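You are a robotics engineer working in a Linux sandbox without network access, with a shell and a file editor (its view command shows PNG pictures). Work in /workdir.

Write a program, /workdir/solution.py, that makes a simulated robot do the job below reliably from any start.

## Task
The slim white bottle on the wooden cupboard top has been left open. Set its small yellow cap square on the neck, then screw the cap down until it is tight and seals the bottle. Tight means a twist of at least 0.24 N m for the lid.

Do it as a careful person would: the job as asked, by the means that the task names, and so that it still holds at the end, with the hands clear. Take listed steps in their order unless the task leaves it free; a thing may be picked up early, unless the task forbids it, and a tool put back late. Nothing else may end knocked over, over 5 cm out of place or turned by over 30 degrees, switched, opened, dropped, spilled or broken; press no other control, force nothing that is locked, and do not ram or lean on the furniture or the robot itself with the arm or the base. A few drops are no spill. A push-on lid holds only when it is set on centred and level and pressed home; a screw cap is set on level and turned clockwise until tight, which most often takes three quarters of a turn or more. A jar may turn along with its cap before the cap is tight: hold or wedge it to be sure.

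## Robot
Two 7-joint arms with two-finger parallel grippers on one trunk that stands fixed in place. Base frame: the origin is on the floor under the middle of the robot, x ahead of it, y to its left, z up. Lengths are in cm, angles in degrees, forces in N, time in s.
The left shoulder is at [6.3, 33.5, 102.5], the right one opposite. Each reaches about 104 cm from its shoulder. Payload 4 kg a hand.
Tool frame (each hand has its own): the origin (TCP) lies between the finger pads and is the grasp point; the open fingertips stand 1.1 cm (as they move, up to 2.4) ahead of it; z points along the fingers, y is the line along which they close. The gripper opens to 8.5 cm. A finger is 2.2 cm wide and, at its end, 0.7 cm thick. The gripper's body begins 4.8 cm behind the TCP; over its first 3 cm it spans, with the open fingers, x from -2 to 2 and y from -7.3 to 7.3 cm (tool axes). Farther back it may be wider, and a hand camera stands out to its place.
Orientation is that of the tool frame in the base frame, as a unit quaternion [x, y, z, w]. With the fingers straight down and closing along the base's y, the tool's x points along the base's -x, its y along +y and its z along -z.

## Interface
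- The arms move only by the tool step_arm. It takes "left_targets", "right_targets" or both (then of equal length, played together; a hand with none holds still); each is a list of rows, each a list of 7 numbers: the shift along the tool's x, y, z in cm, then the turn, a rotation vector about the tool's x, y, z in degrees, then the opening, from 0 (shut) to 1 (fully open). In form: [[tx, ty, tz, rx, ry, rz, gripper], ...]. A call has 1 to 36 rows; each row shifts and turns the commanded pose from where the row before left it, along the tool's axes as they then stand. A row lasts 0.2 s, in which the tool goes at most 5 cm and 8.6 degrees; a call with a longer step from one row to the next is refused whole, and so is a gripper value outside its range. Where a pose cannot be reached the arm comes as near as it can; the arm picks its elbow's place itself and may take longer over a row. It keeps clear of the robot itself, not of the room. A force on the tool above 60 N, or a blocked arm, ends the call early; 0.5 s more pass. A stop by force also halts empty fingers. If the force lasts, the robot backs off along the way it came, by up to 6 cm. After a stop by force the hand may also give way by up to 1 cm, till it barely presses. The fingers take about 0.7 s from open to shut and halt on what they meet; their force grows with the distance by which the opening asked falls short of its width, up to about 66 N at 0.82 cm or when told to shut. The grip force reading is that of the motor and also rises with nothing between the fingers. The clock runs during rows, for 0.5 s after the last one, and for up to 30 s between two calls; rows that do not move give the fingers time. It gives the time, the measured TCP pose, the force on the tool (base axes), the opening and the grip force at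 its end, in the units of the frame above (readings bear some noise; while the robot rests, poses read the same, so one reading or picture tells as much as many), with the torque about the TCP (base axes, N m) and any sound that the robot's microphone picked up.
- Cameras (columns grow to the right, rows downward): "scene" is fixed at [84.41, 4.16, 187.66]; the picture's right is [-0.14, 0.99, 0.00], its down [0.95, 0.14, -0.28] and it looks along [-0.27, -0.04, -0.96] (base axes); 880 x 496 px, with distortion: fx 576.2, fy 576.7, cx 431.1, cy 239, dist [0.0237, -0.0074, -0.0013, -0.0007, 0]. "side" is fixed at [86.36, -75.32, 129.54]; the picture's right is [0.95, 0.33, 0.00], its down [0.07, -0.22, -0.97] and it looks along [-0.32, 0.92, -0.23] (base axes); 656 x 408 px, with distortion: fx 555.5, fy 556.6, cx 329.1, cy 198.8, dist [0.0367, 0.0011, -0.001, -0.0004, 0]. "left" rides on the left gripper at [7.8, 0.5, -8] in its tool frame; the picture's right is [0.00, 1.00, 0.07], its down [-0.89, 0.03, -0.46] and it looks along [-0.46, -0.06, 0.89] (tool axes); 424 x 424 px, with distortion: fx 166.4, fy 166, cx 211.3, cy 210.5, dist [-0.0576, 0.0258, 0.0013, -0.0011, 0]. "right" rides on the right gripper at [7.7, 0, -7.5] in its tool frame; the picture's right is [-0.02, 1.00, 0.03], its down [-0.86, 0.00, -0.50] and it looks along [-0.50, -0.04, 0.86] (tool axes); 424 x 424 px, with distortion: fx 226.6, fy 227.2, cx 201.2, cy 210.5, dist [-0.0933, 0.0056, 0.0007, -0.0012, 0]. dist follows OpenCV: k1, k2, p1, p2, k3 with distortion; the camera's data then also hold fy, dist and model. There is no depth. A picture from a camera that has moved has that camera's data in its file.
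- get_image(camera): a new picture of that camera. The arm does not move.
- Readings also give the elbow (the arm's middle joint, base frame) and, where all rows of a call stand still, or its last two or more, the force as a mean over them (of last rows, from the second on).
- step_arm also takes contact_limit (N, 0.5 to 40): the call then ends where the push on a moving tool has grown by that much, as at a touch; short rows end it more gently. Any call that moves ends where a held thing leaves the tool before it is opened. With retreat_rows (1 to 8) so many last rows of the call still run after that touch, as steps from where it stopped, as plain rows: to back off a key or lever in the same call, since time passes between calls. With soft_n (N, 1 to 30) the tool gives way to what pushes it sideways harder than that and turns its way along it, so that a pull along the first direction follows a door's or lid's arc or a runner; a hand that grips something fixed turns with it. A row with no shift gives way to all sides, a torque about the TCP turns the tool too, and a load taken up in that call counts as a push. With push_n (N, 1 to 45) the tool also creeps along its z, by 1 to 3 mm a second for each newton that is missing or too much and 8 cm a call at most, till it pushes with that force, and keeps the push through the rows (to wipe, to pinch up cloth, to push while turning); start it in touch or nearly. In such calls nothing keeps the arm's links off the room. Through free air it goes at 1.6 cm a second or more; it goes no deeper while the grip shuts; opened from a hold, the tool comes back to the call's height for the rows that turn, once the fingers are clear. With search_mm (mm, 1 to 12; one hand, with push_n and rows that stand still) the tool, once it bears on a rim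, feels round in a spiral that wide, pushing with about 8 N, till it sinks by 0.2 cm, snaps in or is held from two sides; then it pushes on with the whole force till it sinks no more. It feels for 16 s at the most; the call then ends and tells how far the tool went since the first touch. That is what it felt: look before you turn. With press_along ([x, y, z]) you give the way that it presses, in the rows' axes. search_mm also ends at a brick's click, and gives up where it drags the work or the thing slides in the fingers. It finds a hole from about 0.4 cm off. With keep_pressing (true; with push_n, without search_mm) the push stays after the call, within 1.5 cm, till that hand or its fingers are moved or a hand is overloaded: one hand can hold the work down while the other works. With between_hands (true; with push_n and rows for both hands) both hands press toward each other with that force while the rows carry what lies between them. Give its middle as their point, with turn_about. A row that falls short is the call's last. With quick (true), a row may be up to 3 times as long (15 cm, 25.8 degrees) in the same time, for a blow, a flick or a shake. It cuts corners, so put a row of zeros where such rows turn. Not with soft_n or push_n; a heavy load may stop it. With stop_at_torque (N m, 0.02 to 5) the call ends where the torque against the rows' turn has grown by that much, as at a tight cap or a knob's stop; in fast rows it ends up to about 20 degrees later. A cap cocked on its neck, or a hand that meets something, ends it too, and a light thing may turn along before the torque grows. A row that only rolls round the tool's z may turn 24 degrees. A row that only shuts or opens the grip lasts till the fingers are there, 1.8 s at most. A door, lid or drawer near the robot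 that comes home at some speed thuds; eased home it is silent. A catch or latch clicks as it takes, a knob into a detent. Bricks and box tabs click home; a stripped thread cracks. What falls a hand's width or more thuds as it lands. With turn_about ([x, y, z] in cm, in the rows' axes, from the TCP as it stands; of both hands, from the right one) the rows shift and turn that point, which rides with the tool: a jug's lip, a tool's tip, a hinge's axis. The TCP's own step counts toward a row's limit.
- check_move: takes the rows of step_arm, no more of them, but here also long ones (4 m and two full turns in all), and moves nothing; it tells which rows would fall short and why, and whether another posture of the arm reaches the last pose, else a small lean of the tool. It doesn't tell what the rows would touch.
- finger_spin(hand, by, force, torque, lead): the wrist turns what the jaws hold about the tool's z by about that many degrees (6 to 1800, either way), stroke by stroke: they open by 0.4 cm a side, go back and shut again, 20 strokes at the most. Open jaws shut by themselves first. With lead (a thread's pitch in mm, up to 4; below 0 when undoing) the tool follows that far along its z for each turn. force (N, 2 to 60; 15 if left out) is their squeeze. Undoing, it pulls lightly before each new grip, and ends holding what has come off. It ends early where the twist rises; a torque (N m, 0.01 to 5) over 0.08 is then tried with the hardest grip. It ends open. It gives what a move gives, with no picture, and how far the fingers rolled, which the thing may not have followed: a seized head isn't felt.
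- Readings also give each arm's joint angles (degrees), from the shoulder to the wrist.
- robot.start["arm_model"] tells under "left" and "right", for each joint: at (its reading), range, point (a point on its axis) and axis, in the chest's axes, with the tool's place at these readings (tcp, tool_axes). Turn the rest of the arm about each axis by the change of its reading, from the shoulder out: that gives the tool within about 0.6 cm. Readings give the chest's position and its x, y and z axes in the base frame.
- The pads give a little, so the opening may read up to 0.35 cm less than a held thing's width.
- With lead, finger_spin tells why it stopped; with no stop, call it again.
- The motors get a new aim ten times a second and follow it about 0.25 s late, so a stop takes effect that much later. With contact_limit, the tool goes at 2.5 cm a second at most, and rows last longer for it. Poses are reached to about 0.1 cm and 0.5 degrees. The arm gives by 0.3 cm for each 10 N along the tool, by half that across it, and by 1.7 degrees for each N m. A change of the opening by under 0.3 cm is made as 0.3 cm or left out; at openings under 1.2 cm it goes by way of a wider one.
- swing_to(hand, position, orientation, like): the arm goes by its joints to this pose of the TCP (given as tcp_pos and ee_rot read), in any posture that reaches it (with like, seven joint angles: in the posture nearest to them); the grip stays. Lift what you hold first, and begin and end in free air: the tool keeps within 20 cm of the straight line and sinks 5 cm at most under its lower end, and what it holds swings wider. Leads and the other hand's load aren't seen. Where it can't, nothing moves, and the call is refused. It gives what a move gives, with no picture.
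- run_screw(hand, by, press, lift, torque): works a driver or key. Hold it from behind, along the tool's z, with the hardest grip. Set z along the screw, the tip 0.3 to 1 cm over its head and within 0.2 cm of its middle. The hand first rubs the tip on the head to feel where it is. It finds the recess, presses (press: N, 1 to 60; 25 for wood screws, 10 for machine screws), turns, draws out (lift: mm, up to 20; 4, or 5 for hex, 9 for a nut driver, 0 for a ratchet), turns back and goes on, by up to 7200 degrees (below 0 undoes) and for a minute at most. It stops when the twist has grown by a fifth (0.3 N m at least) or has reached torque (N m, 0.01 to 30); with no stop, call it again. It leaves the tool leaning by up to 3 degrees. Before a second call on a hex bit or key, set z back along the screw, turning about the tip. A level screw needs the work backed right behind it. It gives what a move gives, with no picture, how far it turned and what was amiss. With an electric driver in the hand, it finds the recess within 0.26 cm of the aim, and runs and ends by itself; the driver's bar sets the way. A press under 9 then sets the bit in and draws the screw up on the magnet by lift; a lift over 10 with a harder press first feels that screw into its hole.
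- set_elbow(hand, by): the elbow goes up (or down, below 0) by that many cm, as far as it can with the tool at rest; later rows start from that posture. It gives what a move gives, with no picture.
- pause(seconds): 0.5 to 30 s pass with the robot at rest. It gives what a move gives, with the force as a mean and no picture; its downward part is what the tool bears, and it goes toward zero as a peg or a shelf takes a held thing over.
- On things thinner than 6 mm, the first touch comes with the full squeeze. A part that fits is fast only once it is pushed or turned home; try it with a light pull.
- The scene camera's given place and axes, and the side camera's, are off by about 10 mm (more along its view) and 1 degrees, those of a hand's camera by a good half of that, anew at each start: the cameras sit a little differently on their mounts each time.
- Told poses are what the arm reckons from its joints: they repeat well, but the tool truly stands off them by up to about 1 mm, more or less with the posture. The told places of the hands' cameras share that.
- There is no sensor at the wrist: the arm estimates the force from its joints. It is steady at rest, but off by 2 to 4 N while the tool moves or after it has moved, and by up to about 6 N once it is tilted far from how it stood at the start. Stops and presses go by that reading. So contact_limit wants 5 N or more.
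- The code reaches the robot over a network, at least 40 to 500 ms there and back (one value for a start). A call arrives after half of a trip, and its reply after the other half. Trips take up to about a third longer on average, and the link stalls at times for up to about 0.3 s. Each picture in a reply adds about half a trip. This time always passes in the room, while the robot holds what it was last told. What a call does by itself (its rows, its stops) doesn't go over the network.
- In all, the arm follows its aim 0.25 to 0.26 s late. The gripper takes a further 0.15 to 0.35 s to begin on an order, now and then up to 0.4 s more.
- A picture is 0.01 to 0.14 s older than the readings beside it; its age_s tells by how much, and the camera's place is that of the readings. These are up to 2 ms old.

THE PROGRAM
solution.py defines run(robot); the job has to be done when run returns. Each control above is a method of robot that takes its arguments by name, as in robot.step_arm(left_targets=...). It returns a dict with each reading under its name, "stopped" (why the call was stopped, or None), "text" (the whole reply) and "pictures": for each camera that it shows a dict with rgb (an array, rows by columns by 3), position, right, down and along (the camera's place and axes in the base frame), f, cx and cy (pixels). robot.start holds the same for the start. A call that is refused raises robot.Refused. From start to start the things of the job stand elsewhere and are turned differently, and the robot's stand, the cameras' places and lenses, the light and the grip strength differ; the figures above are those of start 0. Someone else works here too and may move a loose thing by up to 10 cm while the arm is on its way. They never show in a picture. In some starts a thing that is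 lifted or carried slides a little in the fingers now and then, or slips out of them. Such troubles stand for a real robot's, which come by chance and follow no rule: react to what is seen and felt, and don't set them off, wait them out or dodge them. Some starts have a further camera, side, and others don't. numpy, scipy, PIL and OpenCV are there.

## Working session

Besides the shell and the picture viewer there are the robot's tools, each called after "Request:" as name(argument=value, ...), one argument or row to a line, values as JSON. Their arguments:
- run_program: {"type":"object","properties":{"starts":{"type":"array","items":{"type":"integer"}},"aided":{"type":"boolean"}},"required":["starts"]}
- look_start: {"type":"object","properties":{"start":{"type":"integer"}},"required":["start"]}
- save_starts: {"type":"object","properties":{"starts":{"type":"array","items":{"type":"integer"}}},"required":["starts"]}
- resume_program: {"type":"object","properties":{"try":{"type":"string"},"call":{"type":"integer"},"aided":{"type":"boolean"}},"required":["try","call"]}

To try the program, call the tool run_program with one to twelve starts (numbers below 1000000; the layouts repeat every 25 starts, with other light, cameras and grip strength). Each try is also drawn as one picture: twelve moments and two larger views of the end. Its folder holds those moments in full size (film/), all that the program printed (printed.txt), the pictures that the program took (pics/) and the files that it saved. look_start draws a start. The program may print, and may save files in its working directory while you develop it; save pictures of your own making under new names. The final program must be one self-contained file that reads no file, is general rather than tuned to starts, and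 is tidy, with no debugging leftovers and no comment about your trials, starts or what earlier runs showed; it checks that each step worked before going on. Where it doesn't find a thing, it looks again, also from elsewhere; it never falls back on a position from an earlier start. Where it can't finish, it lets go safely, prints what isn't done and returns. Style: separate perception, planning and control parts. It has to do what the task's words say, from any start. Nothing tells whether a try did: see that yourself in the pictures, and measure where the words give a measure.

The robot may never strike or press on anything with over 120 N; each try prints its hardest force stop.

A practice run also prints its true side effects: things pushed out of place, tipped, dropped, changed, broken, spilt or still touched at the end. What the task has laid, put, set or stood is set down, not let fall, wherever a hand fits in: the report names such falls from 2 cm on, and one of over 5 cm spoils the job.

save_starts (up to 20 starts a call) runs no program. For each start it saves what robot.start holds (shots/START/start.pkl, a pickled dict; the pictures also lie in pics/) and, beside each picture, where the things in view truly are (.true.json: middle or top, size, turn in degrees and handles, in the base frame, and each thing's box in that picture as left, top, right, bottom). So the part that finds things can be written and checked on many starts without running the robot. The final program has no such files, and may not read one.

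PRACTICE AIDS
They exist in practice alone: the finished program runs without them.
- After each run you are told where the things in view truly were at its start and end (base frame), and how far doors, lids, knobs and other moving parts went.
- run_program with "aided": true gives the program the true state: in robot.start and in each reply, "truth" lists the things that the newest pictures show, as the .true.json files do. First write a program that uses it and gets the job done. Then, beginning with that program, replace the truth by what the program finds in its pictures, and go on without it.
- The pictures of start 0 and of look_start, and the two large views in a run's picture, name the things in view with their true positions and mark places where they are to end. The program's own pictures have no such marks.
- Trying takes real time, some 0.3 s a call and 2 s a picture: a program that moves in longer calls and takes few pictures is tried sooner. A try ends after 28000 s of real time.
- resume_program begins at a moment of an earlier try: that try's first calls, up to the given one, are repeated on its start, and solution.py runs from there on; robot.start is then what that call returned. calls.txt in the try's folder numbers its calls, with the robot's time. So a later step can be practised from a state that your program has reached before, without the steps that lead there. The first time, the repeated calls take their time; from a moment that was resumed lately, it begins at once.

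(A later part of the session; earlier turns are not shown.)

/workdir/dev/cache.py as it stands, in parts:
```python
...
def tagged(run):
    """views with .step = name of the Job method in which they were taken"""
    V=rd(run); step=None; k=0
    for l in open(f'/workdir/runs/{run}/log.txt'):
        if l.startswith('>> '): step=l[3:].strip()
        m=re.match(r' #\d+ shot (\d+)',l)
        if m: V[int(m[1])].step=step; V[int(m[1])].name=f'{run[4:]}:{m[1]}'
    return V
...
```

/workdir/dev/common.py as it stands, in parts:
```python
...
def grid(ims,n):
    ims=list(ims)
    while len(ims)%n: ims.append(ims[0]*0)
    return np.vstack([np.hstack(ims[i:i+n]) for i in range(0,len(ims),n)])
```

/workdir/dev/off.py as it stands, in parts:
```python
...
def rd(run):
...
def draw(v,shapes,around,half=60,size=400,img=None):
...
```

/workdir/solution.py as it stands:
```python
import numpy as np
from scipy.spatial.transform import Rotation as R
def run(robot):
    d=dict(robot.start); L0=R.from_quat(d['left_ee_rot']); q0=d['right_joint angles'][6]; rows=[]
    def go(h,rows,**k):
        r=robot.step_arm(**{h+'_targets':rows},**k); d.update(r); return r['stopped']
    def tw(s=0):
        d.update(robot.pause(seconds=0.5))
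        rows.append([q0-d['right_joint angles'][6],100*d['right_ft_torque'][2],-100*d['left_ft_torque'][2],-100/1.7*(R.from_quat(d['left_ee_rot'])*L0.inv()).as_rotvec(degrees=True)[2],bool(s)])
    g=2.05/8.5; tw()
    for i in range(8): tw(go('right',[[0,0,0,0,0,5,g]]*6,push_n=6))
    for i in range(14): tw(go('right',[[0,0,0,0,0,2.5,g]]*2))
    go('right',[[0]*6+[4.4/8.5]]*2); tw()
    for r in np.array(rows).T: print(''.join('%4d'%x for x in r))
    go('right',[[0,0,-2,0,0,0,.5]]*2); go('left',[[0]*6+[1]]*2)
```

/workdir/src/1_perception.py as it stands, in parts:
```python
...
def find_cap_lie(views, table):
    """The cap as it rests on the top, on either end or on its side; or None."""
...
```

```bash
cd /workdir && cat src/3_control.py; cat build.sh; cat dev/tap.py
```

```text
# ------------------------------------------------------------------------------------------------
# Control
# ------------------------------------------------------------------------------------------------

MAX_ROWS = 36
TOUCH_FORCE, GUARD_FORCE, SCREW_PUSH = 6.0, 14.0, 6.0
BOTTLE_SQUEEZE, FIRM_SQUEEZE = 24.0, 42.0
PINCH_BITE, SCREW_BITE = 0.55, 0.75
SEAL_TWIST, ENOUGH_TWIST, WANTED_TWIST = 0.17, 0.32, 0.5
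LEAST_TURN, MOST_TURN = 120.0, 1100.0


class Hand:
    """One arm, its gripper and its camera. Both hands share the newest readings."""

    def __init__(self, robot, readings, side):
        self.robot, self.readings, self.side = robot, readings, side
        self.opening = min(self.reading("grip_width"), FULL_OPENING)
        self.mount_turn, self.mount_shift = np.eye(3), np.zeros(3)

    def reading(self, name):
        return self.readings[f"{self.side}_{name}"]

    @property
    def pose(self):
        return Pose(np.array(self.reading("tcp_pos"), float),
                    Rotation.from_quat(self.reading("ee_rot")).as_matrix())

    @property
    def wrist_angle(self):
        return self.reading("joint angles")[6]

    @property
    def holds(self):
        return self.reading("gripper_force") > 6 and self.reading("grip_width") > self.opening + 0.12

    def call(self, name, **arguments):
        """Run a control; returns why it was stopped, or None."""
        try:
            reply = getattr(self.robot, name)(**arguments)
        except self.robot.Refused as refusal:
            raise Setback(f"{name} was refused: {refusal}") from refusal
        self.readings.update(reply)
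        return reply["stopped"]

    def play(self, motions, **options):
        rows = [[*map(float, motion), self.opening / FULL_OPENING] for motion in motions]
        for first in range(0, len(rows), MAX_ROWS):
            stopped = self.call("step_arm", **{f"{self.side}_targets": rows[first:first + MAX_ROWS]}, **options)
            if stopped:
                return stopped
        return None

    def head_for(self, goal, step, **options):
        """Go straight toward a pose by step a row; returns why it was stopped, or None."""
        start = self.pose
        shift = goal.position - start.position
        turn = Rotation.from_matrix(start.axes.T @ goal.axes).as_rotvec(degrees=True)
        count = int(max(np.linalg.norm(shift) / step, np.linalg.norm(turn) / 6)) + 1
        return self.play([[*(shift / count) @ start.axes @ rotation(turn * row / count), *(turn / count)]
                          for row in range(count)], **options)

    def move(self, goal, step=2.5, guarded=False, within=0.4):
        """Go to a pose and make sure of getting there. A guarded move is slow and ends at a touch."""
        options = {"contact_limit": GUARD_FORCE} if guarded else {}
        for _ in range(3):
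            stopped = self.head_for(goal, step, **options)
            if stopped:
                raise (Setback if guarded or "left the tool" in stopped else Failure)(stopped)
            miss = np.linalg.norm(self.pose.position - goal.position)
            if miss < within:
                break
        if miss > 0.6 or Rotation.from_matrix(self.pose.axes.T @ goal.axes).magnitude() > np.radians(3):
            raise Setback(f"the {self.side} hand fell short of its goal")

    def feel_down(self, goal):
        """Creep toward a pose; tells whether something was touched on the way."""
        return self.head_for(goal, 0.1, contact_limit=TOUCH_FORCE) is not None

    def swing(self, goal, posture):
        stopped = self.call("swing_to", hand=self.side, position=goal.position.tolist(),
                            orientation=Rotation.from_matrix(goal.axes).as_quat().tolist(), like=posture)
        if stopped:
            raise Failure(stopped)

    def roll(self, angle, step, **options):
        """Turn about the fingers' line; returns how far it went, and why it stopped or None."""
        start, count = self.pose.axes, int(np.ceil(abs(angle) / step))
        stopped = self.play([[0, 0, 0, 0, 0, angle / count]] * count, **options)
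        return Rotation.from_matrix(start.T @ self.pose.axes).as_rotvec(degrees=True)[2], stopped

    def roll_toward(self, axes):
        """Roll as far as some axes call for, the way round that the wrist has room for."""
        here = self.pose.axes
        angle = heading_of(rotation(turn_between(axes[:, 2], here[:, 2])) @ axes[:, 0] @ here)
        angle = self.wrist_angle - (wrapped(self.wrist_angle - angle - 30) + 30)
        if abs(angle) > 60:
            _, stopped = self.roll(angle, 12)
            if stopped:
                raise Setback(stopped)

    def set_opening(self, opening):
        self.opening = float(opening)
        self.play(np.zeros((2, 6)))

    def rest(self):
        self.call("pause", seconds=0.5)

    def tool_view(self, picture=None):
        """A picture, a new one if none is given, with its camera as told in the tool frame."""
        if picture is None:
            self.rest()
            picture = self.robot.get_image(camera=self.side)["pictures"][self.side]
        axes = np.array([picture[name] for name in ("right", "down", "along")]).T
        return View(picture, self.pose.local(np.array(picture["position"])), self.pose.axes.T @ axes)

    def placed(self, view, pose):
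        """A view from the tool frame put into the base frame, its mounting error taken out."""
        view = View(view.picture, pose.place_of(view.position + self.mount_shift),
                    pose.axes @ self.mount_turn @ view.axes)
        view.cover(map(pose.place_of, gripper_parts(self.reading("grip_width"))))
        return view

    def look(self):
        view = self.tool_view()
        return self.placed(view, self.pose)


def persist(step, tries):
    """Run a step until it works."""
    for remaining in reversed(range(tries)):
        try:
            return step()
        except Setback as setback:
            if not remaining:
                raise Failure(str(setback)) from setback
            print(f"Trying again: {setback}")


class Job:
    """The steps of the job, and what is known so far."""

    def __init__(self, robot):
        readings = dict(robot.start)
        self.left, self.right = Hand(robot, readings, "left"), Hand(robot, readings, "right")
        self.top = None
        self.bottle = None      # the middle of its foot
        self.home = None        # where it stood, and the heading from which it was taken
        self.loose_cap = None   # the cap while it rests on the top
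        self.held_cap = None    # the cap, in the tool frame, while the right hand carries it
        self.seated_cap = None  # the cap while it is on the neck
        self.mouth = None
        self.turned = 0.0
        self.tight = False

    def run(self):
        self.get_ready()
        persist(self.take_bottle, 5)
        self.home = (self.bottle, heading_of(self.left.pose.axes[:, 2]))
        persist(self.close_bottle, 8)
        persist(self.return_bottle, 4)
        self.withdraw()
        self.check_result()

    def left_undone(self):
        if self.seated_cap is None:
            return "the cap is not on the bottle"
        return "the closed bottle is not known to stand in its place" if self.tight else "the cap is not tight"

    # Looking round

    def get_ready(self):
        """Swing to the ready poses; correct each camera by how it sees its fingers before and after."""
        for hand in (self.right, self.left):
            before = hand.tool_view()
            hand.swing(READY[hand.side], POSTURES[hand.side])
            hand.mount_turn, hand.mount_shift = find_mount_error([before, hand.tool_view()],
                                                                 hand.reading("grip_width"))

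    def seek_bottle(self):
        """Find the bottle, and what else stands about, from as many lookouts as it takes."""
        views = [self.left.look()]
        for lookout in LOOKOUTS:
            self.right.move(lookout)
            views.append(self.right.look())
            foot = find_bottle(views) if len(views) > 2 else None
            if foot is not None:
                self.right.move(LOOKOUTS[1])
                self.bottle, self.top = foot, find_worktop(views[0], views[1:], foot)
                return
        raise Setback("the bottle was not found")

    def scan_for_cap(self):
        for lookout in LOOKOUTS:
            self.right.move(lookout)
            spot = spot_cap(self.right.look(), self.top.height)
            if spot is not None:
                self.loose_cap = Cap(spot, UP if self.loose_cap is None else self.loose_cap.axis)
                return True
        return False

    def seek_cap(self):
        """Find the cap on the top, if need be with the left hand out of the way."""
        if not self.scan_for_cap():
            self.withdraw()
            if not self.scan_for_cap():
                raise Failure("the cap is nowhere to be seen on the top")
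            persist(self.take_bottle, 3)

    def examine_cap(self):
        """See how the cap lies, from three sides."""
        above = raised(self.plan_pinch(), self.top.height + CARRY_HEIGHT)
        self.reach_over(above)
        self.right.move(above)
        views, angle = [self.right.look()], 90 if self.right.wrist_angle > 10 else -90
        for _ in range(2):
            self.right.roll(angle, 12)
            views.append(self.right.look())
        self.right.roll(-2 * angle, 12)
        cap = find_cap_lie(views, self.top.height)
        if cap is None or level_distance(cap.middle, self.loose_cap.middle) > 2.5:
            raise Setback("the cap is not where it was")
        self.loose_cap = cap

    def sight_cap(self):
        cap = find_cap(self.right.look(), self.top.height, self.loose_cap.axis)
        if cap is None or level_distance(cap.middle, self.loose_cap.middle) > 1.5:
            raise Setback("the cap is not where it was")
        self.loose_cap.middle = cap.middle

    def sight_bottle(self):
        foot = fit_bottle([self.left.look()], self.bottle, [1.8, 1.8, 1.0])
        if foot is None:
            raise Setback("the bottle is not where it was")
        self.bottle, self.top.height = foot, foot[2]

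    def sight_neck(self, guess):
        """The cap at or over the neck, as the two hands' cameras see it; also returns their views."""
        views = [self.left.look(), self.right.look()]
        return measure_cap(views, guess, self.right.pose.axes[:, 1]), views

    def check_result(self):
        views = [self.left.look(), self.right.look()]
        if not any(shows_cap_on(view, self.bottle) for view in views):
            raise Failure("the capped bottle is not seen where it was put")
        print("Done: the bottle stands closed in its place.")

    # Holding and moving the bottle

    def take_bottle(self):
        """Close in on the bottle with a new look at each stage, and grip it."""
        self.seek_bottle()
        heading = plan_hold_heading(self.bottle, self.top)
        try:
            for stage in BOTTLE_APPROACH:
                self.left.move(hold_pose(self.bottle, heading, *stage), guarded=stage != BOTTLE_APPROACH[0])
                self.sight_bottle()
            self.grip_bottle(heading)
        except Setback:
            self.withdraw()
            raise

    def squeeze_bottle(self, force):
        """Shut the fingers little by little, so that the bottle is pressed no harder than need be."""
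        hand = self.left
        while hand.opening > 2 * BOTTLE_RADIUS - 1.5 and not (hand.holds and hand.reading("gripper_force") > force):
            hand.set_opening(min(hand.opening, 2 * BOTTLE_RADIUS - 0.34) - 0.31)

    def grip_bottle(self, heading):
        self.left.move(hold_pose(self.bottle, heading), guarded=True, within=0.12)
        self.squeeze_bottle(BOTTLE_SQUEEZE)
        if not self.left.holds:
            raise Setback("the bottle is not between the fingers")

    def regrip_bottle(self):
        """Let the bottle stand by itself, so that it is upright on the top, and grip it anew."""
        self.left.set_opening(FULL_OPENING)
        self.bottle = at_height(self.left.pose.position, self.bottle[2])
        try:
            self.sight_bottle()
            self.grip_bottle(heading_of(self.left.pose.axes[:, 2]))
        except Setback:
            self.withdraw()
            persist(self.take_bottle, 3)

    def carry_bottle(self, goal, heading=None):
        """Carry the bottle upright, just above the top, and set it down."""
        hand, lift = self.left, 0.7 * UP
        try:
            hand.move(hand.pose.shifted(lift), 0.3)
            for spot in plan_route(self.bottle, goal, self.top, self.loose_cap):
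                hand.move(hold_pose(spot, heading if spot is goal else None).shifted(lift), guarded=True)
        finally:
            hand.feel_down(Pose(at_height(hand.pose.position, goal[2] + HOLD_HEIGHT - 0.15), hand.pose.axes))
        self.bottle = goal

    def make_room(self):
        """Stand the bottle where the right hand needs it next."""
        goal = plan_stand(self.bottle, self.top, self.loose_cap)
        if level_distance(goal, self.bottle) > 0.5:
            self.right.move(raised(self.right.pose, self.top.height + TRANSIT_HEIGHT + 2), 1.5)
            try:
                self.carry_bottle(at_height(goal, self.bottle[2]))
            finally:
                self.regrip_bottle()

    def return_bottle(self):
        goal, heading = self.home
        if level_distance(goal, self.bottle) > 1:
            try:
                self.carry_bottle(at_height(goal, self.bottle[2]), heading)
            except Setback:
                self.regrip_bottle()
                raise

    # Fetching the cap

    def close_bottle(self):
        try:
            if self.seated_cap is None or not shows_cap_on(self.left.look(), self.bottle):
                self.seated_cap = None
                self.fetch_cap()
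                persist(self.make_room, 3)
                self.seat_cap()
            self.screw_cap()
        finally:
            self.clear_right_hand()

    def fetch_cap(self):
        """Take the cap with its open end down; if it lies otherwise, turn it over first."""
        for _ in range(8):
            self.seek_cap()
            self.make_room()
            self.examine_cap()
            self.make_room()
            cap, axes = self.loose_cap, self.plan_pinch().axes
            put_axes = axes if cap.upright else plan_put_axes(cap, axes)[1]
            self.take_cap(axes, put_axes)
            if cap.upright:
                return
            self.put_cap_down(put_axes)
        raise Failure("the cap could not be turned open end down")

    def plan_pinch(self):
        return best_pinch(cap_pinches(self.loose_cap, self.top), self.left.pose)[1]

    def reach_over(self, goal, height=None, step=2.5):
        """Bring the right hand over a pose, passing high enough to clear what is on the way."""
        hand, height = self.right, height or self.top.height + TRANSIT_HEIGHT
        if hand.pose.position[2] < height - 0.5:
            hand.move(raised(hand.pose, height), step)
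        hand.roll_toward(goal.axes)
        hand.move(raised(goal, height), step)

    def carry_cap(self, goal):
        self.reach_over(goal, plan_carry_height(self.right.pose, goal, self.top, self.left.pose), 1.0)

    def take_cap(self, axes, put_axes):
        """Come down on the cap with a new look at each stage, feel for the top, and pinch the cap."""
        hand, top = self.right, self.top

        def pinch():
            return turning_pinch(self.loose_cap, top.height, axes, put_axes)

        hand.set_opening(CAP_OPENING)
        self.reach_over(pinch())
        for height in (12, 6):
            hand.move(raised(pinch(), top.height + height))
            self.sight_cap()
        hand.move(pinch().shifted(0.6 * UP), guarded=True)
        touched = hand.feel_down(pinch().shifted(-2.4 * UP))
        felt = lowest_fingertip(hand.pose, hand.reading("grip_width"))
        if not touched or abs(felt - top.height) > 1.2:
            raise Setback("the fingers did not come down on the top")
        self.loose_cap.middle[2] += felt - top.height
        top.height = felt
        hand.move(pinch(), 0.5)
        self.sight_cap()
        hand.move(pinch(), 0.5, within=0.1)
        width = CAP_HEIGHT if abs(self.loose_cap.axis @ axes[:, 1]) > 0.7 else 2 * CAP_RADIUS
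        self.pinch_cap(width, PINCH_BITE)
        self.held_cap, self.loose_cap = hand.pose.cap_in_hand(self.loose_cap), None

    def pinch_cap(self, width, bite):
        self.right.set_opening(width - bite)
        if not self.right.holds or abs(self.right.reading("grip_width") - width) > 0.45:
            raise Setback("the cap is not between the fingers")

    def put_cap_down(self, axes):
        hand = self.right
        goal = plan_put(self.held_cap, axes, self.top, self.left.pose)
        self.carry_cap(goal)
        hand.move(raised(goal, self.top.height + 12), 1.0)
        hand.move(goal.shifted(1.2 * UP), 1.0)
        hand.feel_down(goal.shifted(-0.6 * UP))
        self.held_cap, self.loose_cap = None, hand.pose.cap_in_room(self.held_cap)
        self.loose_cap.axis = settled(self.loose_cap.axis)
        hand.set_opening(hand.reading("grip_width") + 0.6)
        self.clear_right_hand()

    # Seating the cap and screwing it down

    def seat_cap(self):
        """Bring the cap level over the mouth, as both cameras see them, and lower it on the neck."""
        hand = self.right
        self.mouth = self.bottle + BOTTLE_HEIGHT * UP
        axes = rotation((seating_heading(self.left.pose) - heading_of(hand.pose.axes[:, 2])) * UP) @ hand.pose.axes

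        def over_mouth(gap):
            return Pose(self.mouth + (gap + CAP_HEIGHT / 2) * UP - axes @ self.held_cap.middle, axes)

        self.carry_cap(over_mouth(HOVER_GAP))
        for _ in range(4):
            hand.move(over_mouth(HOVER_GAP), 1.0)
            cap, views = self.sight_neck(hand.pose.cap_in_room(self.held_cap))
            self.held_cap = hand.pose.cap_in_hand(cap)
            self.mouth = measure_mouth(views, self.mouth)
            tilt = turn_between(cap.axis, UP)
            axes = rotation(tilt) @ hand.pose.axes
            if np.linalg.norm(tilt) < 3 and level_distance(cap.middle, self.mouth) < 0.3:
                break
        else:
            raise Setback("the cap does not come level over the mouth")
        hand.move(over_mouth(1.2), 0.5, within=0.06)
        hand.feel_down(over_mouth(-0.9))
        if hand.holds and hand.pose.position[2] > over_mouth(0.2).position[2]:
            hand.play(np.zeros((4, 6)), push_n=8, search_mm=5, press_along=(-UP @ hand.pose.axes).tolist())
        if not hand.holds or hand.pose.position[2] > over_mouth(0.2).position[2]:
            raise Setback("the cap did not go over the neck")
        self.held_cap, self.seated_cap, self.turned = None, hand.pose.cap_in_room(self.held_cap), 0.0
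        hand.set_opening(RELEASE_OPENING)

    def grip_seated_cap(self):
        """Close the upright hand on the cap, centred on it and with the wrist wound back."""
        hand = self.right

        def grip():
            middle = self.seated_cap.middle
            return pinch_pose(middle, middle[2] - CAP_HEIGHT / 2 + 0.1, tool_axes(seating_heading(self.left.pose), 0))

        hand.set_opening(RELEASE_OPENING)
        if level_distance(hand.pose.position, self.mouth) > 3:
            self.reach_over(grip())
        hand.roll_toward(grip().axes)
        hand.move(grip().shifted(0.1 * UP), 0.5)
        self.seated_cap, _ = self.sight_neck(self.seated_cap)
        hand.move(grip(), 0.5, within=0.06)
        idle = self.twist()
        self.pinch_cap(2 * CAP_RADIUS, SCREW_BITE)
        return idle

    def twist(self):
        """The clockwise twist that the bottle passes on to the left hand, but for a steady offset."""
        self.left.rest()
        return -self.left.reading("ft_torque")[2]

    def screw_cap(self):
        hand = self.right
        idle = [self.grip_seated_cap()]
        if not sits_square(self.seated_cap, self.mouth):
            self.take_cap_off("the cap sits askew on the neck")
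        while self.turned < MOST_TURN:
            if hand.wrist_angle < -140 or not hand.holds:
                idle = [self.grip_seated_cap()]
            angle, stopped = hand.roll(30, 2.5, push_n=SCREW_PUSH, stop_at_torque=0.3)
            self.turned += angle
            twist = self.twist()
            if twist - np.median(idle) < SEAL_TWIST:
                idle.append(twist)
                continue
            if self.turned < LEAST_TURN:
                self.take_cap_off("the cap binds before it is down")
            if self.tighten(np.median(idle)):
                return
        self.take_cap_off("the cap turns without getting tight")

    def tighten(self, idle):
        """Turn on in small steps with the hardest grip; tells whether the cap took enough twist."""
        hand, twists = self.right, [self.twist()]
        hand.set_opening(0)
        while twists[-1] - idle < WANTED_TWIST and len(twists) < 20 and hand.wrist_angle > -170:
            if len(twists) == 10:
                self.squeeze_bottle(FIRM_SQUEEZE)
            self.turned += hand.roll(2, 2)[0]
            twists.append(self.twist())
        hand.set_opening(RELEASE_OPENING)
        twist = max(twists[-3:]) - max(idle, self.twist())
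        self.tight = twist >= ENOUGH_TWIST
        if self.tight:
            print(f"The cap is tight: {twist:.2f} N m after {self.turned:.0f} degrees.")
        return self.tight

    def take_cap_off(self, reason):
        """Undo a cap that did not go on properly and lift it off, so that it can be set on anew."""
        hand = self.right
        hand.roll(-min(self.turned + 15, 165 - hand.wrist_angle), 4)
        self.held_cap, self.seated_cap = hand.pose.cap_in_hand(self.seated_cap), None
        hand.move(raised(hand.pose, hand.pose.position[2] + 2), 0.2, guarded=True)
        raise Setback(reason)

    # Letting go

    def clear_right_hand(self):
        """Put down what the right hand carries, and bring it back to its ready pose."""
        hand = self.right
        if self.held_cap is not None and hand.holds:
            axis = hand.pose.cap_in_room(self.held_cap).axis
            self.put_cap_down(rotation(turn_between(axis, settled(axis))) @ hand.pose.axes)
            return
        self.held_cap = None
        hand.set_opening(CAP_OPENING)
        self.reach_over(READY["right"], step=1.5)

    def withdraw(self):
        """Let go of the bottle and back the left hand away from it."""
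        hand = self.left
        hand.set_opening(FULL_OPENING)
        height = hand.pose.position[2] - self.top.height - HOLD_HEIGHT
        start, backward = hand.pose, -level_direction(heading_of(hand.pose.axes[:, 2]))
        for back, rise in BOTTLE_APPROACH[-2::-1]:
            if rise > height - 2:
                hand.move(start.shifted((back if height < 2 else 0) * backward + max(rise - height, 0) * UP), 1.0)
        hand.move(READY["left"])

    def let_go(self):
        for step in (self.clear_right_hand, self.withdraw) if self.top else ():
            try:
                step()
            except (Failure, Setback) as trouble:
                print(f"A hand could not be cleared: {trouble}")


def run(robot):
    job = Job(robot)
    try:
        job.run()
    except (Failure, Setback) as trouble:
        print(f"Not done: {job.left_undone()} ({trouble}).")
        job.let_go()
#!/bin/bash
cd /workdir; cat src/[0-9]_*.py > dev/sol.py; cp dev/sol.py solution.py
[ "$1" = dev ] && cat dev/tap.py >> solution.py
python3 -m py_compile solution.py


# ---- development add-on ----
import pickle as _pk, time as _tm, traceback as _tb
np.set_printoptions(precision=2, suppress=True, linewidth=200)
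_LOG = []
def _say(*a): _LOG.append(' '.join(str(x) for x in a))
def _short(x):
    if isinstance(x, np.ndarray): return str(x) if x.size < 8 else f'<{x.shape}>'
    if isinstance(x, (tuple, list)): return '(' + ' '.join(_short(y) for y in x) + ')'
    if isinstance(x, Pose): return f'Pose({x.position} hd {heading_of(x.axes[:,2]):.0f} lean {np.degrees(np.arccos(-.99999*x.axes[2,2])):.0f})'
    if isinstance(x, Cap): return f'Cap({x.middle} {x.axis})'
    if isinstance(x, float): return f'{x:.2f}'
    return str(x)[:150]
def _wrap(owner, name, args=False):
    f = owner[name] if isinstance(owner, dict) else getattr(owner, name)
    def g(*a, **k):
        if args: _say('>>', name)
        t = _tm.process_time()
        try: r = f(*a, **k)
        except Exception as e:
            _say('  !', name, repr(e)); raise
        if not args or r is not None: _say('  =', name, _short(r), f'{_tm.process_time()-t:.1f}s')
        return r
    if isinstance(owner, dict): owner[name] = g
    else: setattr(owner, name, g)
for _n in list(globals()):
    if _n.startswith(('find_', 'measure_', 'plan_', 'fit_', 'spot_', 'shows_cap', 'closedness')) and _n not in ('find_edges', 'fit_cap', 'plan_put_axes', 'find_worktop', 'find_clutter'): _wrap(globals(), _n)
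_TRUE = {}
for _n in list(vars(Job)):
    if not _n.startswith('_') and callable(getattr(Job, _n)): _wrap(Job, _n, _n not in ('twist', 'plan_pinch'))
class _Tap:
    def __init__(s, r): s.r = r; s.start = r.start; s.Refused = r.Refused; s.shots = []; s.last = dict(r.start); s.n = 0
    def __getattr__(s, name):
        def f(**k):
            s.n += 1
            r = getattr(s.r, name)(**k); s.last.update(r); d = s.last
            tr = [(t['name'][:3], t['centre'], t['yaw'], t['tilt']) for t in r.get('truth', []) if t['name'][:3] == 'mic' or (t['name'] == 'lid' and max(t.get('size', [0])) > 2.6)]
            for t in tr: _TRUE[t[0]] = np.array(t[1]) - (6.65 * UP if t[0] == 'mic' else 0)
            if name == 'get_image':
                s.shots.append((str(s.n), k['camera'], {a: b for a, b in d.items() if a not in ('arm_model', 'text')})); _say(f' #{s.n} shot {len(s.shots)-1}', k['camera'], *tr)
            elif name != 'pause':
                h = k.get('hand') or ('left' if 'left_targets' in k else 'right')
                ex = [l[:130] for l in r['text'].split('\n') if not l.startswith(('left_', 'right_', 'chest', 'time', 'right joints', 'left joints'))]
                _say(f' #{s.n}', h[0].upper(), d['time'], d[h+'_tcp_pos'], 'F', d[h+'_contact_force'], 'w', d[h+'_grip_width'], d[h+'_gripper_force'], 'q67', d[h+'_joint angles'][5:], 'ey', d[h+'_elbow'][1], *ex)
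            return r
        return f
_run = run
def run(robot):
    tap = _Tap(robot)
    try: _run(tap)
    finally:
        open('log.txt', 'w').write('\n'.join(_LOG) + '\n'); _pk.dump(tap.shots, open('shots.pkl', 'wb'))
```

```bash
cd /workdir && ls; ls dev; cat dev/ed.py dev/cache.py dev/t8.py dev/lg.sh dev/rel.py; ls -d */ ; ls tries 2>/dev/null | tail -40
```

```text
__pycache__
build.sh
dev
dev_list.py
pics
runs
shots
solution.py
src
start0
cache.py
common.py
ed.py
explib.py
kin.py
lg.sh
off.py
per.py
rel.py
show.py
sim2.py
sim3.py
sim_left.py
sol.py
t1.py
t2.py
t3.py
t4.py
t5.py
t6.py
t7.py
t8.py
t_cal.py
t_cal2.py
t_mount.py
tap.py
tops.pk
def sub(p,*pairs):
    s=open(p).read()
    for a,b in pairs:
        assert s.count(a)>=1,a
        s=s.replace(a,b)
    open(p,'w').write(s)
def block(p,a,b,new):
    s=open(p).read(); i=s.index(a); j=s.index(b,i+1) if b else len(s)
    open(p,'w').write(s[:i]+new+s[j:])
import re,os,pickle,glob,sys
from off import *
def tagged(run):
    """views with .step = name of the Job method in which they were taken"""
    V=rd(run); step=None; k=0
    for l in open(f'/workdir/runs/{run}/log.txt'):
        if l.startswith('>> '): step=l[3:].strip()
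        m=re.match(r' #\d+ shot (\d+)',l)
        if m: V[int(m[1])].step=step; V[int(m[1])].name=f'{run[4:]}:{m[1]}'
    return V
RUNS=sorted(os.path.basename(r) for r in glob.glob('/workdir/runs/01[345]_*'))
import off
_f=off.find_mount_error
def _cached(vs,o):
    key='/tmp/mount_%d.pk'%int(np.asarray(vs[0].picture['rgb'],np.int64).sum())
    if not os.path.exists(key): pickle.dump(_f(vs,o),open(key,'wb'))
    return pickle.load(open(key,'rb'))
off.find_mount_error=_cached
from cache import *
ims=[]
for r in sys.argv[1:]:
    V=[v for v in tagged(r) if v.step in('examine_cap','reach_over','seek_cap','scan_for_cap') ]
    V=[v for v in V if v.step in('examine_cap','reach_over')]; z=rd(r)[4].foot[2]
    for i in range(0,len(V),3):
        W=V[i:i+3]; c=find_cap_lie(W,z); S=[spot_cap(v,z) for v in W]
        side=max((fit_cap(W[2],z,S[2],level_direction(h)) for h in range(0,180,30)),key=lambda f:f[1])[0]
        F=[[fit_cap(v,z,s,a) for v,s in zip(W,S)] for a in (UP,side.axis)]
        print(i//3,c.axis,*[np.array([u for _,u in f]) for f in F],*[np.array([closedness(v,k) for v,(k,_) in zip(W,f)]) for f in F])
        ims+=[draw(v,[],c.middle,24,146) for v in W]
cv2.imwrite('/tmp/o.png',grid(ims,9))
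#!/bin/bash
# lg.sh RUN FROM N : compact log
grep -v 'fit_outline\|>> sight' /workdir/runs/$1/log.txt | sed -n "/$2/,\$p" | sed -e 's/ q67 \[[^]]*\] ey [-0-9.]*//' -e "s/[][,']//g" -e 's/stopped in row/STOP/; s/the force on the tool changed.*/force/; s/ 0.[0-9]s$//; s/(right hand)://; s/(left hand)://' | awk '/= twist/{printf " tw %s",$3; next} {printf "\n%s",$0}' | head -$3 | cut -c1-150
import sys,re,glob
for r in sorted(sum((glob.glob(f'/workdir/runs/{a}*') for a in sys.argv[1:]),[])):
    L=open(r+'/log.txt').read()
    if '>> screw_cap' not in L: continue
    pre,S=L.split('>> screw_cap',1)
    out=[]
    for m in re.finditer(r"shot \d+ right \('mic', \[[^]]*\], ([-\d.]+), \d+\) \('lid', \[[^]]*, ([\d.]+)\], ([-\d.]+)",S):
        out.append((float(m[1]),float(m[3]),float(m[2])))
    g=re.findall(r'R .* w 2.\d+ ([\d.]+)',S); g0=re.findall(r'R .* w 2.\d+ ([\d.]+)',pre); gl=re.findall(r' L .* w (4.\d+ [\d.]+)',pre)
    a,b=out[0],out[-1]
    print(r[-11:],'rel',((a[1]-a[0])-(b[1]-b[0]))%360,'bottle',b[0]-a[0],'dz %.1f'%(b[2]-a[2]),'grip',g0[-1],g[1],'L',gl[-1],'tw',' '.join(re.findall(r'= twist ([-\d.]+)',S)[:24]))
__pycache__/
dev/
pics/
runs/
shots/
src/
start0/
```

```bash
cd /workdir && cat dev/off.py; ls runs; ls runs/018_start10; cat runs/018_start10/printed.txt; ./build.sh dev; cd dev; python3 t8.py 018_start10
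```

```text
import pickle,sys,glob,sol; from sol import *; from common import grid
np.set_printoptions(precision=2,suppress=True,linewidth=200)
def rd(run):
    if '/' not in run: run=sorted(glob.glob(f'/workdir/runs/{run}*'))[0]
    S=pickle.load(open(f'{run}/shots.pkl','rb')); out=[]
    mounts={}
    for h in('left','right'):
        vs=[Hand(None,d,h).tool_view(d['pictures'][h]) for _,c,d in S[:4] if c==h]
        mounts[h]=find_mount_error(vs,8.53)
    for tag,c,d in S:
        if c not in mounts: out.append(None); continue
        H=Hand(None,d,c); H.mount_turn,H.mount_shift=mounts[c]
        v=H.placed(H.tool_view(d['pictures'][c]),H.pose); v.d=d; v.side=c; v.pose=H.pose; v.tag=tag; v.foot=v.cap=None
        for t in d.get('truth',[]):
            if t['name'][:3]=='mic': v.foot=np.array(t['centre'])-[0,0,6.65]; v.bt=t
            if t['name']=='lid' and max(t.get('size',[0]))>2.6: v.cap=np.array(t['centre']); v.ct=t
        out.append(v)
    return out
def draw(v,shapes,around,half=60,size=400,img=None):
    im=(np.asarray(v.picture['rgb'])[...,::-1] if img is None else cv2.cvtColor(np.clip(img*255,0,255).astype(np.uint8),cv2.COLOR_GRAY2BGR))
    c=v.project(around); k=size/(2*half)
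    M=np.array([[k,0,size/2-k*c[0]],[0,k,size/2-k*c[1]]])
    im=cv2.warpAffine(np.ascontiguousarray(im),M,(size,size),flags=cv2.INTER_CUBIC)
    for P,col in shapes:
        px=(v.project(P)-c)*k+size/2
        cv2.polylines(im,[cv2.convexHull((px*16).astype(np.int32))],True,col,1,cv2.LINE_AA,4)
    return im
003_start0
004_start0
005_start0
006_start0
007_start0
008_start0
009_start0
010_start0
011_start0
011_start1
012_start19
012_start21
012_start3
013_start0
013_start1
013_start21
014_start2
014_start4
014_start5
014_start6
014_start7
014_start8
015_start10
015_start11
015_start12
015_start13
015_start14
015_start15
015_start16
015_start17
015_start18
015_start20
015_start22
015_start9
016_start18
017_start11
018_start0
018_start10
018_start11
018_start18
018_start21
019_start0
020_start18
021_start11
022_start21
calls.txt
film
film.png
log.txt
pics
printed.txt
shots.pkl
solution.py
Trying again: stopped in row 12 (right hand): the held thing left the tool; the commanded pose is now the measured one
Trying again: the cap is not seen where it should be
Trying again: stopped in row 4 (right hand): the held thing left the tool; the commanded pose is now the measured one
Trying again: the cap is not where it was
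Trying again: stopped in row 17 (right hand): the held thing left the tool; the commanded pose is now the measured one
Trying again: stopped in row 16 (right hand): the held thing left the tool; the commanded pose is now the measured one
Trying again: stopped in row 8 (right hand): the held thing left the tool; the commanded pose is now the measured one
Trying again: stopped in row 15 (right hand): the held thing left the tool; the commanded pose is now the measured one
Not done: the cap is not on the bottle (stopped in row 5 (right hand): the held thing left the tool; the commanded pose is now the measured one).
0 [0. 0. 1.] [1.   1.   0.95] [0.91 0.59 0.59] [0.12 0.13 0.15] [-0.09 -0.03 -0.  ]
1 [-0.98 -0.19  0.  ] [0.96 0.72 0.64] [0.99 0.96 0.97] [0.11 0.13 0.15] [ 0.04 -0.02  0.02]
2 [-0. -0. -1.] [0.95 0.86 0.89] [0.99 0.93 0.79] [-0.04 -0.12 -0.11] [-0.12 -0.09  0.04]
3 [-1.    0.09 -0.  ] [0.96 0.91 0.86] [1.   0.93 0.82] [-0.05 -0.12 -0.08] [-0.12 -0.09  0.04]
4 [-0. -0. -1.] [0.94 0.85 0.79] [0.89 0.79 0.61] [-0.11 -0.13 -0.15] [0.04 0.06 0.  ]
5 [ 1.    0.07 -0.  ] [0.72 0.71 0.54] [0.89 0.99 1.  ] [0.13 0.14 0.15] [-0.02  0.02 -0.01]
6 [-0. -0. -1.] [0.85 0.85 0.78] [0.7  0.7  0.61] [-0.12 -0.14 -0.15] [-0.01  0.06  0.  ]
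7 [ 1.   0.1 -0. ] [0.75 0.71 0.51] [0.94 0.97 1.  ] [0.13 0.14 0.15] [ 0.    0.01 -0.02]
8 [-0. -0. -1.] [0.93 0.81 0.88] [0.89 0.66 0.68] [-0.12 -0.13 -0.15] [-0.09  0.04  0.  ]
9 [-0. -0. -1.] [0.89 0.86 0.9 ] [0.66 0.64 0.56] [-0.12 -0.13 -0.15] [-0.03  0.07 -0.  ]
10 [ 0.99  0.12 -0.  ] [0.79 0.71 0.51] [1.   0.95 1.  ] [0.13 0.14 0.15] [-0.02  0.02 -0.02]
```

```bash
cd /workdir/dev; cat > t9.py <<'E'
from cache import *
ims=[]
r='018_start10'
V=[v for v in tagged(r) if v.step in('examine_cap','reach_over')]; z=rd(r)[4].foot[2]
for i in (1,5,7,3):
    W=V[3*i:3*i+3]; c=find_cap_lie(W,z)
    print(i,c.middle,[ (v.position-c.middle) for v in W])
    ims+=[draw(v,[],c.middle,24,260) for v in W]
cv2.imwrite('/tmp/o.png',grid(ims,3))
E
python3 t9.py; cat ../runs/018_start10/calls.txt | head -70
```

```text
1 [80.39 -1.21 92.15] [array([-19.4 ,  -2.94,  19.67]), array([-12.87,   6.63,  23.64]), array([-3.97, -0.79, 27.58])]
5 [ 67.68 -17.19  92.15] [array([-10.49,  -1.21,  21.5 ]), array([-3.21,  8.03, 24.95]), array([ 5.78,  0.11, 27.35])]
7 [ 67.36 -16.24  92.15] [array([-10.68,  -1.27,  21.4 ]), array([-3.34,  7.88, 24.92]), array([ 5.67, -0.14, 27.23])]
3 [83.21 -0.1  92.15] [array([-22.63,  -4.36,  18.73]), array([-16.92,   5.35,  23.46]), array([-8.46, -2.05, 28.38])]
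1 1.1 s pause
2 1.3 s get_image
3 3.4 s swing_to
4 4.6 s pause
5 4.9 s get_image
6 6.3 s pause
7 6.5 s get_image
8 17.8 s swing_to
9 19.0 s pause
10 19.2 s get_image
11 20.6 s pause
12 20.8 s get_image
13 21.8 s step_arm
14 22.9 s pause
15 23.2 s get_image
16 25.8 s step_arm
17 27.0 s pause
18 27.1 s get_image
19 29.1 s step_arm
20 30.7 s step_arm
21 31.9 s pause
22 32.1 s get_image
23 35.9 s step_arm
24 37.1 s pause
25 37.3 s get_image
26 40.4 s step_arm
27 41.6 s pause
28 41.8 s get_image
29 44.2 s step_arm
30 45.4 s pause
31 45.6 s get_image
32 46.7 s step_arm
33 48.4 s step_arm
34 50.4 s step_arm
35 52.9 s step_arm
36 54.2 s pause
37 54.4 s get_image
38 55.5 s step_arm
39 56.8 s step_arm
40 58.4 s step_arm
41 60.7 s step_arm
42 62.4 s step_arm
43 63.6 s pause
44 63.8 s get_image
45 64.9 s step_arm
46 66.8 s step_arm
47 68.2 s step_arm
48 70.7 s step_arm
49 72.0 s step_arm
50 73.2 s pause
51 73.4 s get_image
52 75.9 s step_arm
53 77.1 s pause
54 77.3 s get_image
55 79.6 s step_arm
56 80.8 s pause
57 81.0 s get_image
58 84.9 s step_arm
59 87.6 s step_arm
60 88.9 s step_arm
61 89.8 s step_arm
62 91.7 s step_arm
63 92.9 s pause
64 93.1 s get_image
65 94.6 s step_arm
66 95.8 s pause
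67 95.9 s get_image
68 97.9 s step_arm
69 101.8 s step_arm
70 102.8 s step_arm
```

View /tmp/o.png

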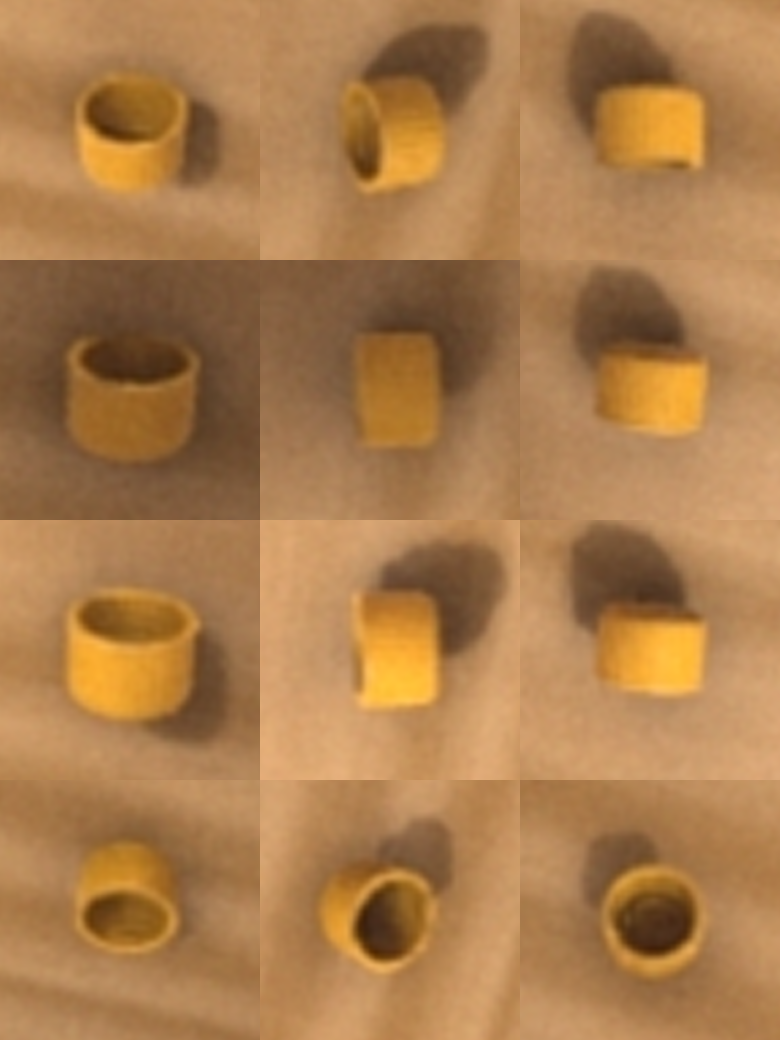

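```bash
cd /workdir; grep -n 'pinch_cap' -A22 runs/018_start10/log.txt | grep -v 'fit_outline\|>> sight\|plan_' | sed -e 's/ q67 \[[^]]*\] ey [-0-9.]*//' -e "s/[][,']//g" | cut -c1-140 | awk '/pinch_cap/{p=1} p{print} /left the tool|not seen/{p=0}' | head -120
```

```text
138:>> pinch_cap
139- #74 R 107.5 70.42 -1.68 93.74 F 0.9 0.2 1.0 w 2.72 30.7
140->> make_room
142- #75 R 110.3 64.96 -2.74 109.25 F -0.5 0.1 2.3 w 2.28 0.1 heard: thud stopped in row 12 (right hand): the held thing left the tool; the 
285:>> pinch_cap
286- #143 R 226.6 78.44 -1.43 94.01 F 0.5 -0.4 -0.2 w 2.76 30.9
287->> put_cap_down
289->> carry_cap
291->> reach_over
292- #144 R 228.0 76.76 -1.81 96.55 F -0.1 -0.6 0.6 w 2.24 0.1 stopped in row 4 (right hand): the held thing left the tool; the commanded po
483:>> pinch_cap
484- #228 R 371.3 81.61 -0.33 93.71 F -0.5 0.0 0.0 w 2.76 31.4
485->> put_cap_down
487->> carry_cap
489->> reach_over
490- #229 R 375.9 71.3 -1.86 108.93 F 0.5 -0.6 -0.1 w 2.76 31.5
491- #230 R 380.1 71.36 -1.81 108.89 F 0.6 0.9 0.0 w 2.76 31.2
492- #231 R 384.1 57.76 -11.39 109.06 F 1.0 0.5 0.3 w 2.28 0.1 heard: thud stopped in row 17 (right hand): the held thing left the tool; the
606:>> pinch_cap
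607- #284 R 472.2 66.82 -8.88 93.62 F 0.2 0.0 1.5 w 2.72 30.4
608->> put_cap_down
610->> carry_cap
612->> reach_over
613- #285 R 476.7 56.57 -10.12 108.89 F 0.3 -0.5 -0.5 w 2.72 29.7
614- #286 R 480.6 56.59 -10.15 108.94 F -0.3 -1.5 0.2 w 2.72 30.3
615- #287 R 483.5 48.8 -17.74 108.98 F 0.8 0.9 -0.6 w 2.72 30.5
616- #288 R 487.0 55.79 -17.09 103.1 F -0.2 0.6 0.4 w 2.72 30.5
617- #289 R 490.5 66.41 -16.31 94.74 F -0.6 0.2 -0.8 w 2.72 30.7
618- #290 R 493.5 66.45 -16.31 94.15 F 0.3 0.3 1.5 w 2.72 30.1 stopped in row 11 (right hand): the force on the tool changed by as much as w
619- #291 R 495.0 66.45 -16.31 94.15 F 0.3 -0.2 1.0 w 3.32 0.1
620->> clear_right_hand
621- #292 R 496.5 66.45 -16.31 94.16 F 0.2 0.1 1.1 w 5.2 0.0
622->> reach_over
623- #293 R 501.6 42.5 -18.38 115.09 F 0.2 -0.4 -0.4 w 5.2 0.2
624- #294 R 505.6 42.52 -18.38 115.06 F 1.9 0.1 0.7 w 5.2 0.0
625- #295 R 508.5 49.97 -11.95 127.93 F 0.9 -0.2 -1.3 w 5.2 0.0
626->> seek_cap
627->> scan_for_cap
628- #296 R 509.4 49.94 -11.97 128.05 F 0.5 -1.1 0.2 w 5.2 0.0
--
693:>> pinch_cap
694- #325 R 551.3 67.84 -17.12 93.36 F -0.9 -0.1 0.5 w 2.76 30.9
695->> put_cap_down
697->> carry_cap
699->> reach_over
700- #326 R 555.2 67.73 -17.06 108.61 F -0.8 -0.8 0.9 w 2.24 0.4 heard: thud stopped in row 16 (right hand): the held thing left the tool; t
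816:>> pinch_cap
817- #381 R 647.0 62.55 -17.22 93.55 F -0.1 0.1 1.1 w 2.72 30.6
818->> put_cap_down
820->> carry_cap
822->> reach_over
823- #382 R 651.5 52.23 -17.21 108.8 F -0.5 0.6 -0.2 w 2.72 31.2
824- #383 R 655.2 52.28 -17.2 108.84 F 0.3 -0.2 0.6 w 2.72 31.2
825- #384 R 656.7 48.68 -17.69 108.79 F 0.5 0.3 0.7 w 2.72 30.1
826- #385 R 659.4 55.73 -17.09 102.8 F -1.0 0.3 -0.1 w 2.72 30.7
827- #386 R 662.9 66.23 -16.01 94.72 F -0.9 -0.2 -1.6 w 2.72 30.0
828- #387 R 666.0 66.27 -16.1 93.97 F 0.3 -1.5 0.6 w 2.72 30.4 stopped in row 12 (right hand): the force on the tool changed by as much as w
829- #388 R 667.4 66.27 -16.1 93.97 F 0.1 -1.5 0.1 w 3.32 0.2
830->> clear_right_hand
831- #389 R 669.0 66.27 -16.1 93.98 F 0.1 -1.4 0.2 w 5.2 0.1
832->> reach_over
833- #390 R 674.1 42.23 -18.17 114.87 F -1.3 0.7 0.2 w 5.2 0.0
834- #391 R 678.2 42.29 -18.19 114.81 F 0.2 0.8 0.0 w 5.2 0.0
835- #392 R 681.0 50.01 -12.11 128.03 F -0.3 0.3 0.6 w 5.2 0.1
836->> seek_cap
837->> scan_for_cap
838- #393 R 681.9 50.04 -11.94 128.05 F -0.6 0.5 0.6 w 5.2 0.0
--
903:>> pinch_cap
904- #422 R 722.6 67.45 -16.08 93.32 F -0.9 -1.2 -0.7 w 2.72 31.3
905->> put_cap_down
907->> carry_cap
909->> reach_over
910- #423 R 726.5 67.37 -16.1 108.65 F -0.5 0.3 0.2 w 2.72 31.4
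911- #424 R 728.7 67.43 -16.1 108.64 F -0.5 0.1 0.4 w 2.24 0.0 heard: thud stopped in row 8 (right hand): the held thing left the tool; the 
1025:>> pinch_cap
1026- #477 R 823.1 68.93 -17.87 93.54 F -0.3 0.4 0.2 w 2.72 31.2
1027->> put_cap_down
1029->> carry_cap
1031->> reach_over
1032- #478 R 826.6 61.35 -17.57 104.84 F -0.2 0.3 0.8 w 2.28 0.0 stopped in row 15 (right hand): the held thing left the tool; the commanded
1148:>> pinch_cap
1149- #533 R 917.5 56.38 -16.45 93.6 F -0.8 -0.5 0.6 w 2.72 30.9
1150->> put_cap_down
1152->> carry_cap
1154->> reach_over
1155- #534 R 922.0 46.03 -17.02 108.89 F 0.1 -0.6 1.0 w 2.68 30.7
1156- #535 R 925.7 46.09 -17.0 108.85 F -0.6 0.8 1.0 w 2.68 30.0
1157- #536 R 927.0 48.49 -17.71 108.85 F -0.1 0.0 0.9 w 2.68 30.3
1158- #537 R 929.6 55.47 -17.06 102.94 F 0.0 -0.1 0.4 w 2.68 30.6
1159- #538 R 933.1 66.38 -16.11 94.6 F 0.6 -0.3 -0.2 w 2.68 31.1
1160- #539 R 936.4 66.38 -16.11 93.83 F -1.2 0.3 1.9 w 2.68 30.5 stopped in row 13 (right hand): the force on the tool changed by as much as
1161- #540 R 937.9 66.38 -16.11 93.83 F -1.0 0.0 1.5 w 3.32 0.1
1162->> clear_right_hand
1163- #541 R 939.6 66.38 -16.11 93.84 F -1.1 -0.1 1.6 w 5.2 0.1
1164->> reach_over
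1165- #542 R 944.7 42.17 -18.21 114.84 F -1.5 -0.4 1.5 w 5.2 0.1
1166- #543 R 948.5 42.25 -18.22 114.85 F -0.8 0.0 2.1 w 5.2 0.1
1167- #544 R 951.4 49.9 -12.0 128.02 F 0.4 0.8 0.5 w 5.2 0.2
1168->> seek_cap
1169->> scan_for_cap
1170- #545 R 952.3 50.0 -12.02 128.04 F -0.8 0.0 1.3 w 5.2 0.2
--
1235:>> pinch_cap
1236- #574 R 993.2 67.4 -16.01 93.4 F 0.2 -0.8 3.6 w 2.72 31.0
1237->> put_cap_down
1239->> carry_cap
1241->> reach_over
1242- #575 R 997.1 67.31 -16.04 108.56 F -0.5 -0.3 -0.2 w 2.72 30.5
1243- #576 R 998.7 67.37 -16.15 108.6 F -0.1 0.0 0.9 w 2.24 0.0 heard: thud stopped in row 5 (right hand): the held thing left the tool; the
```

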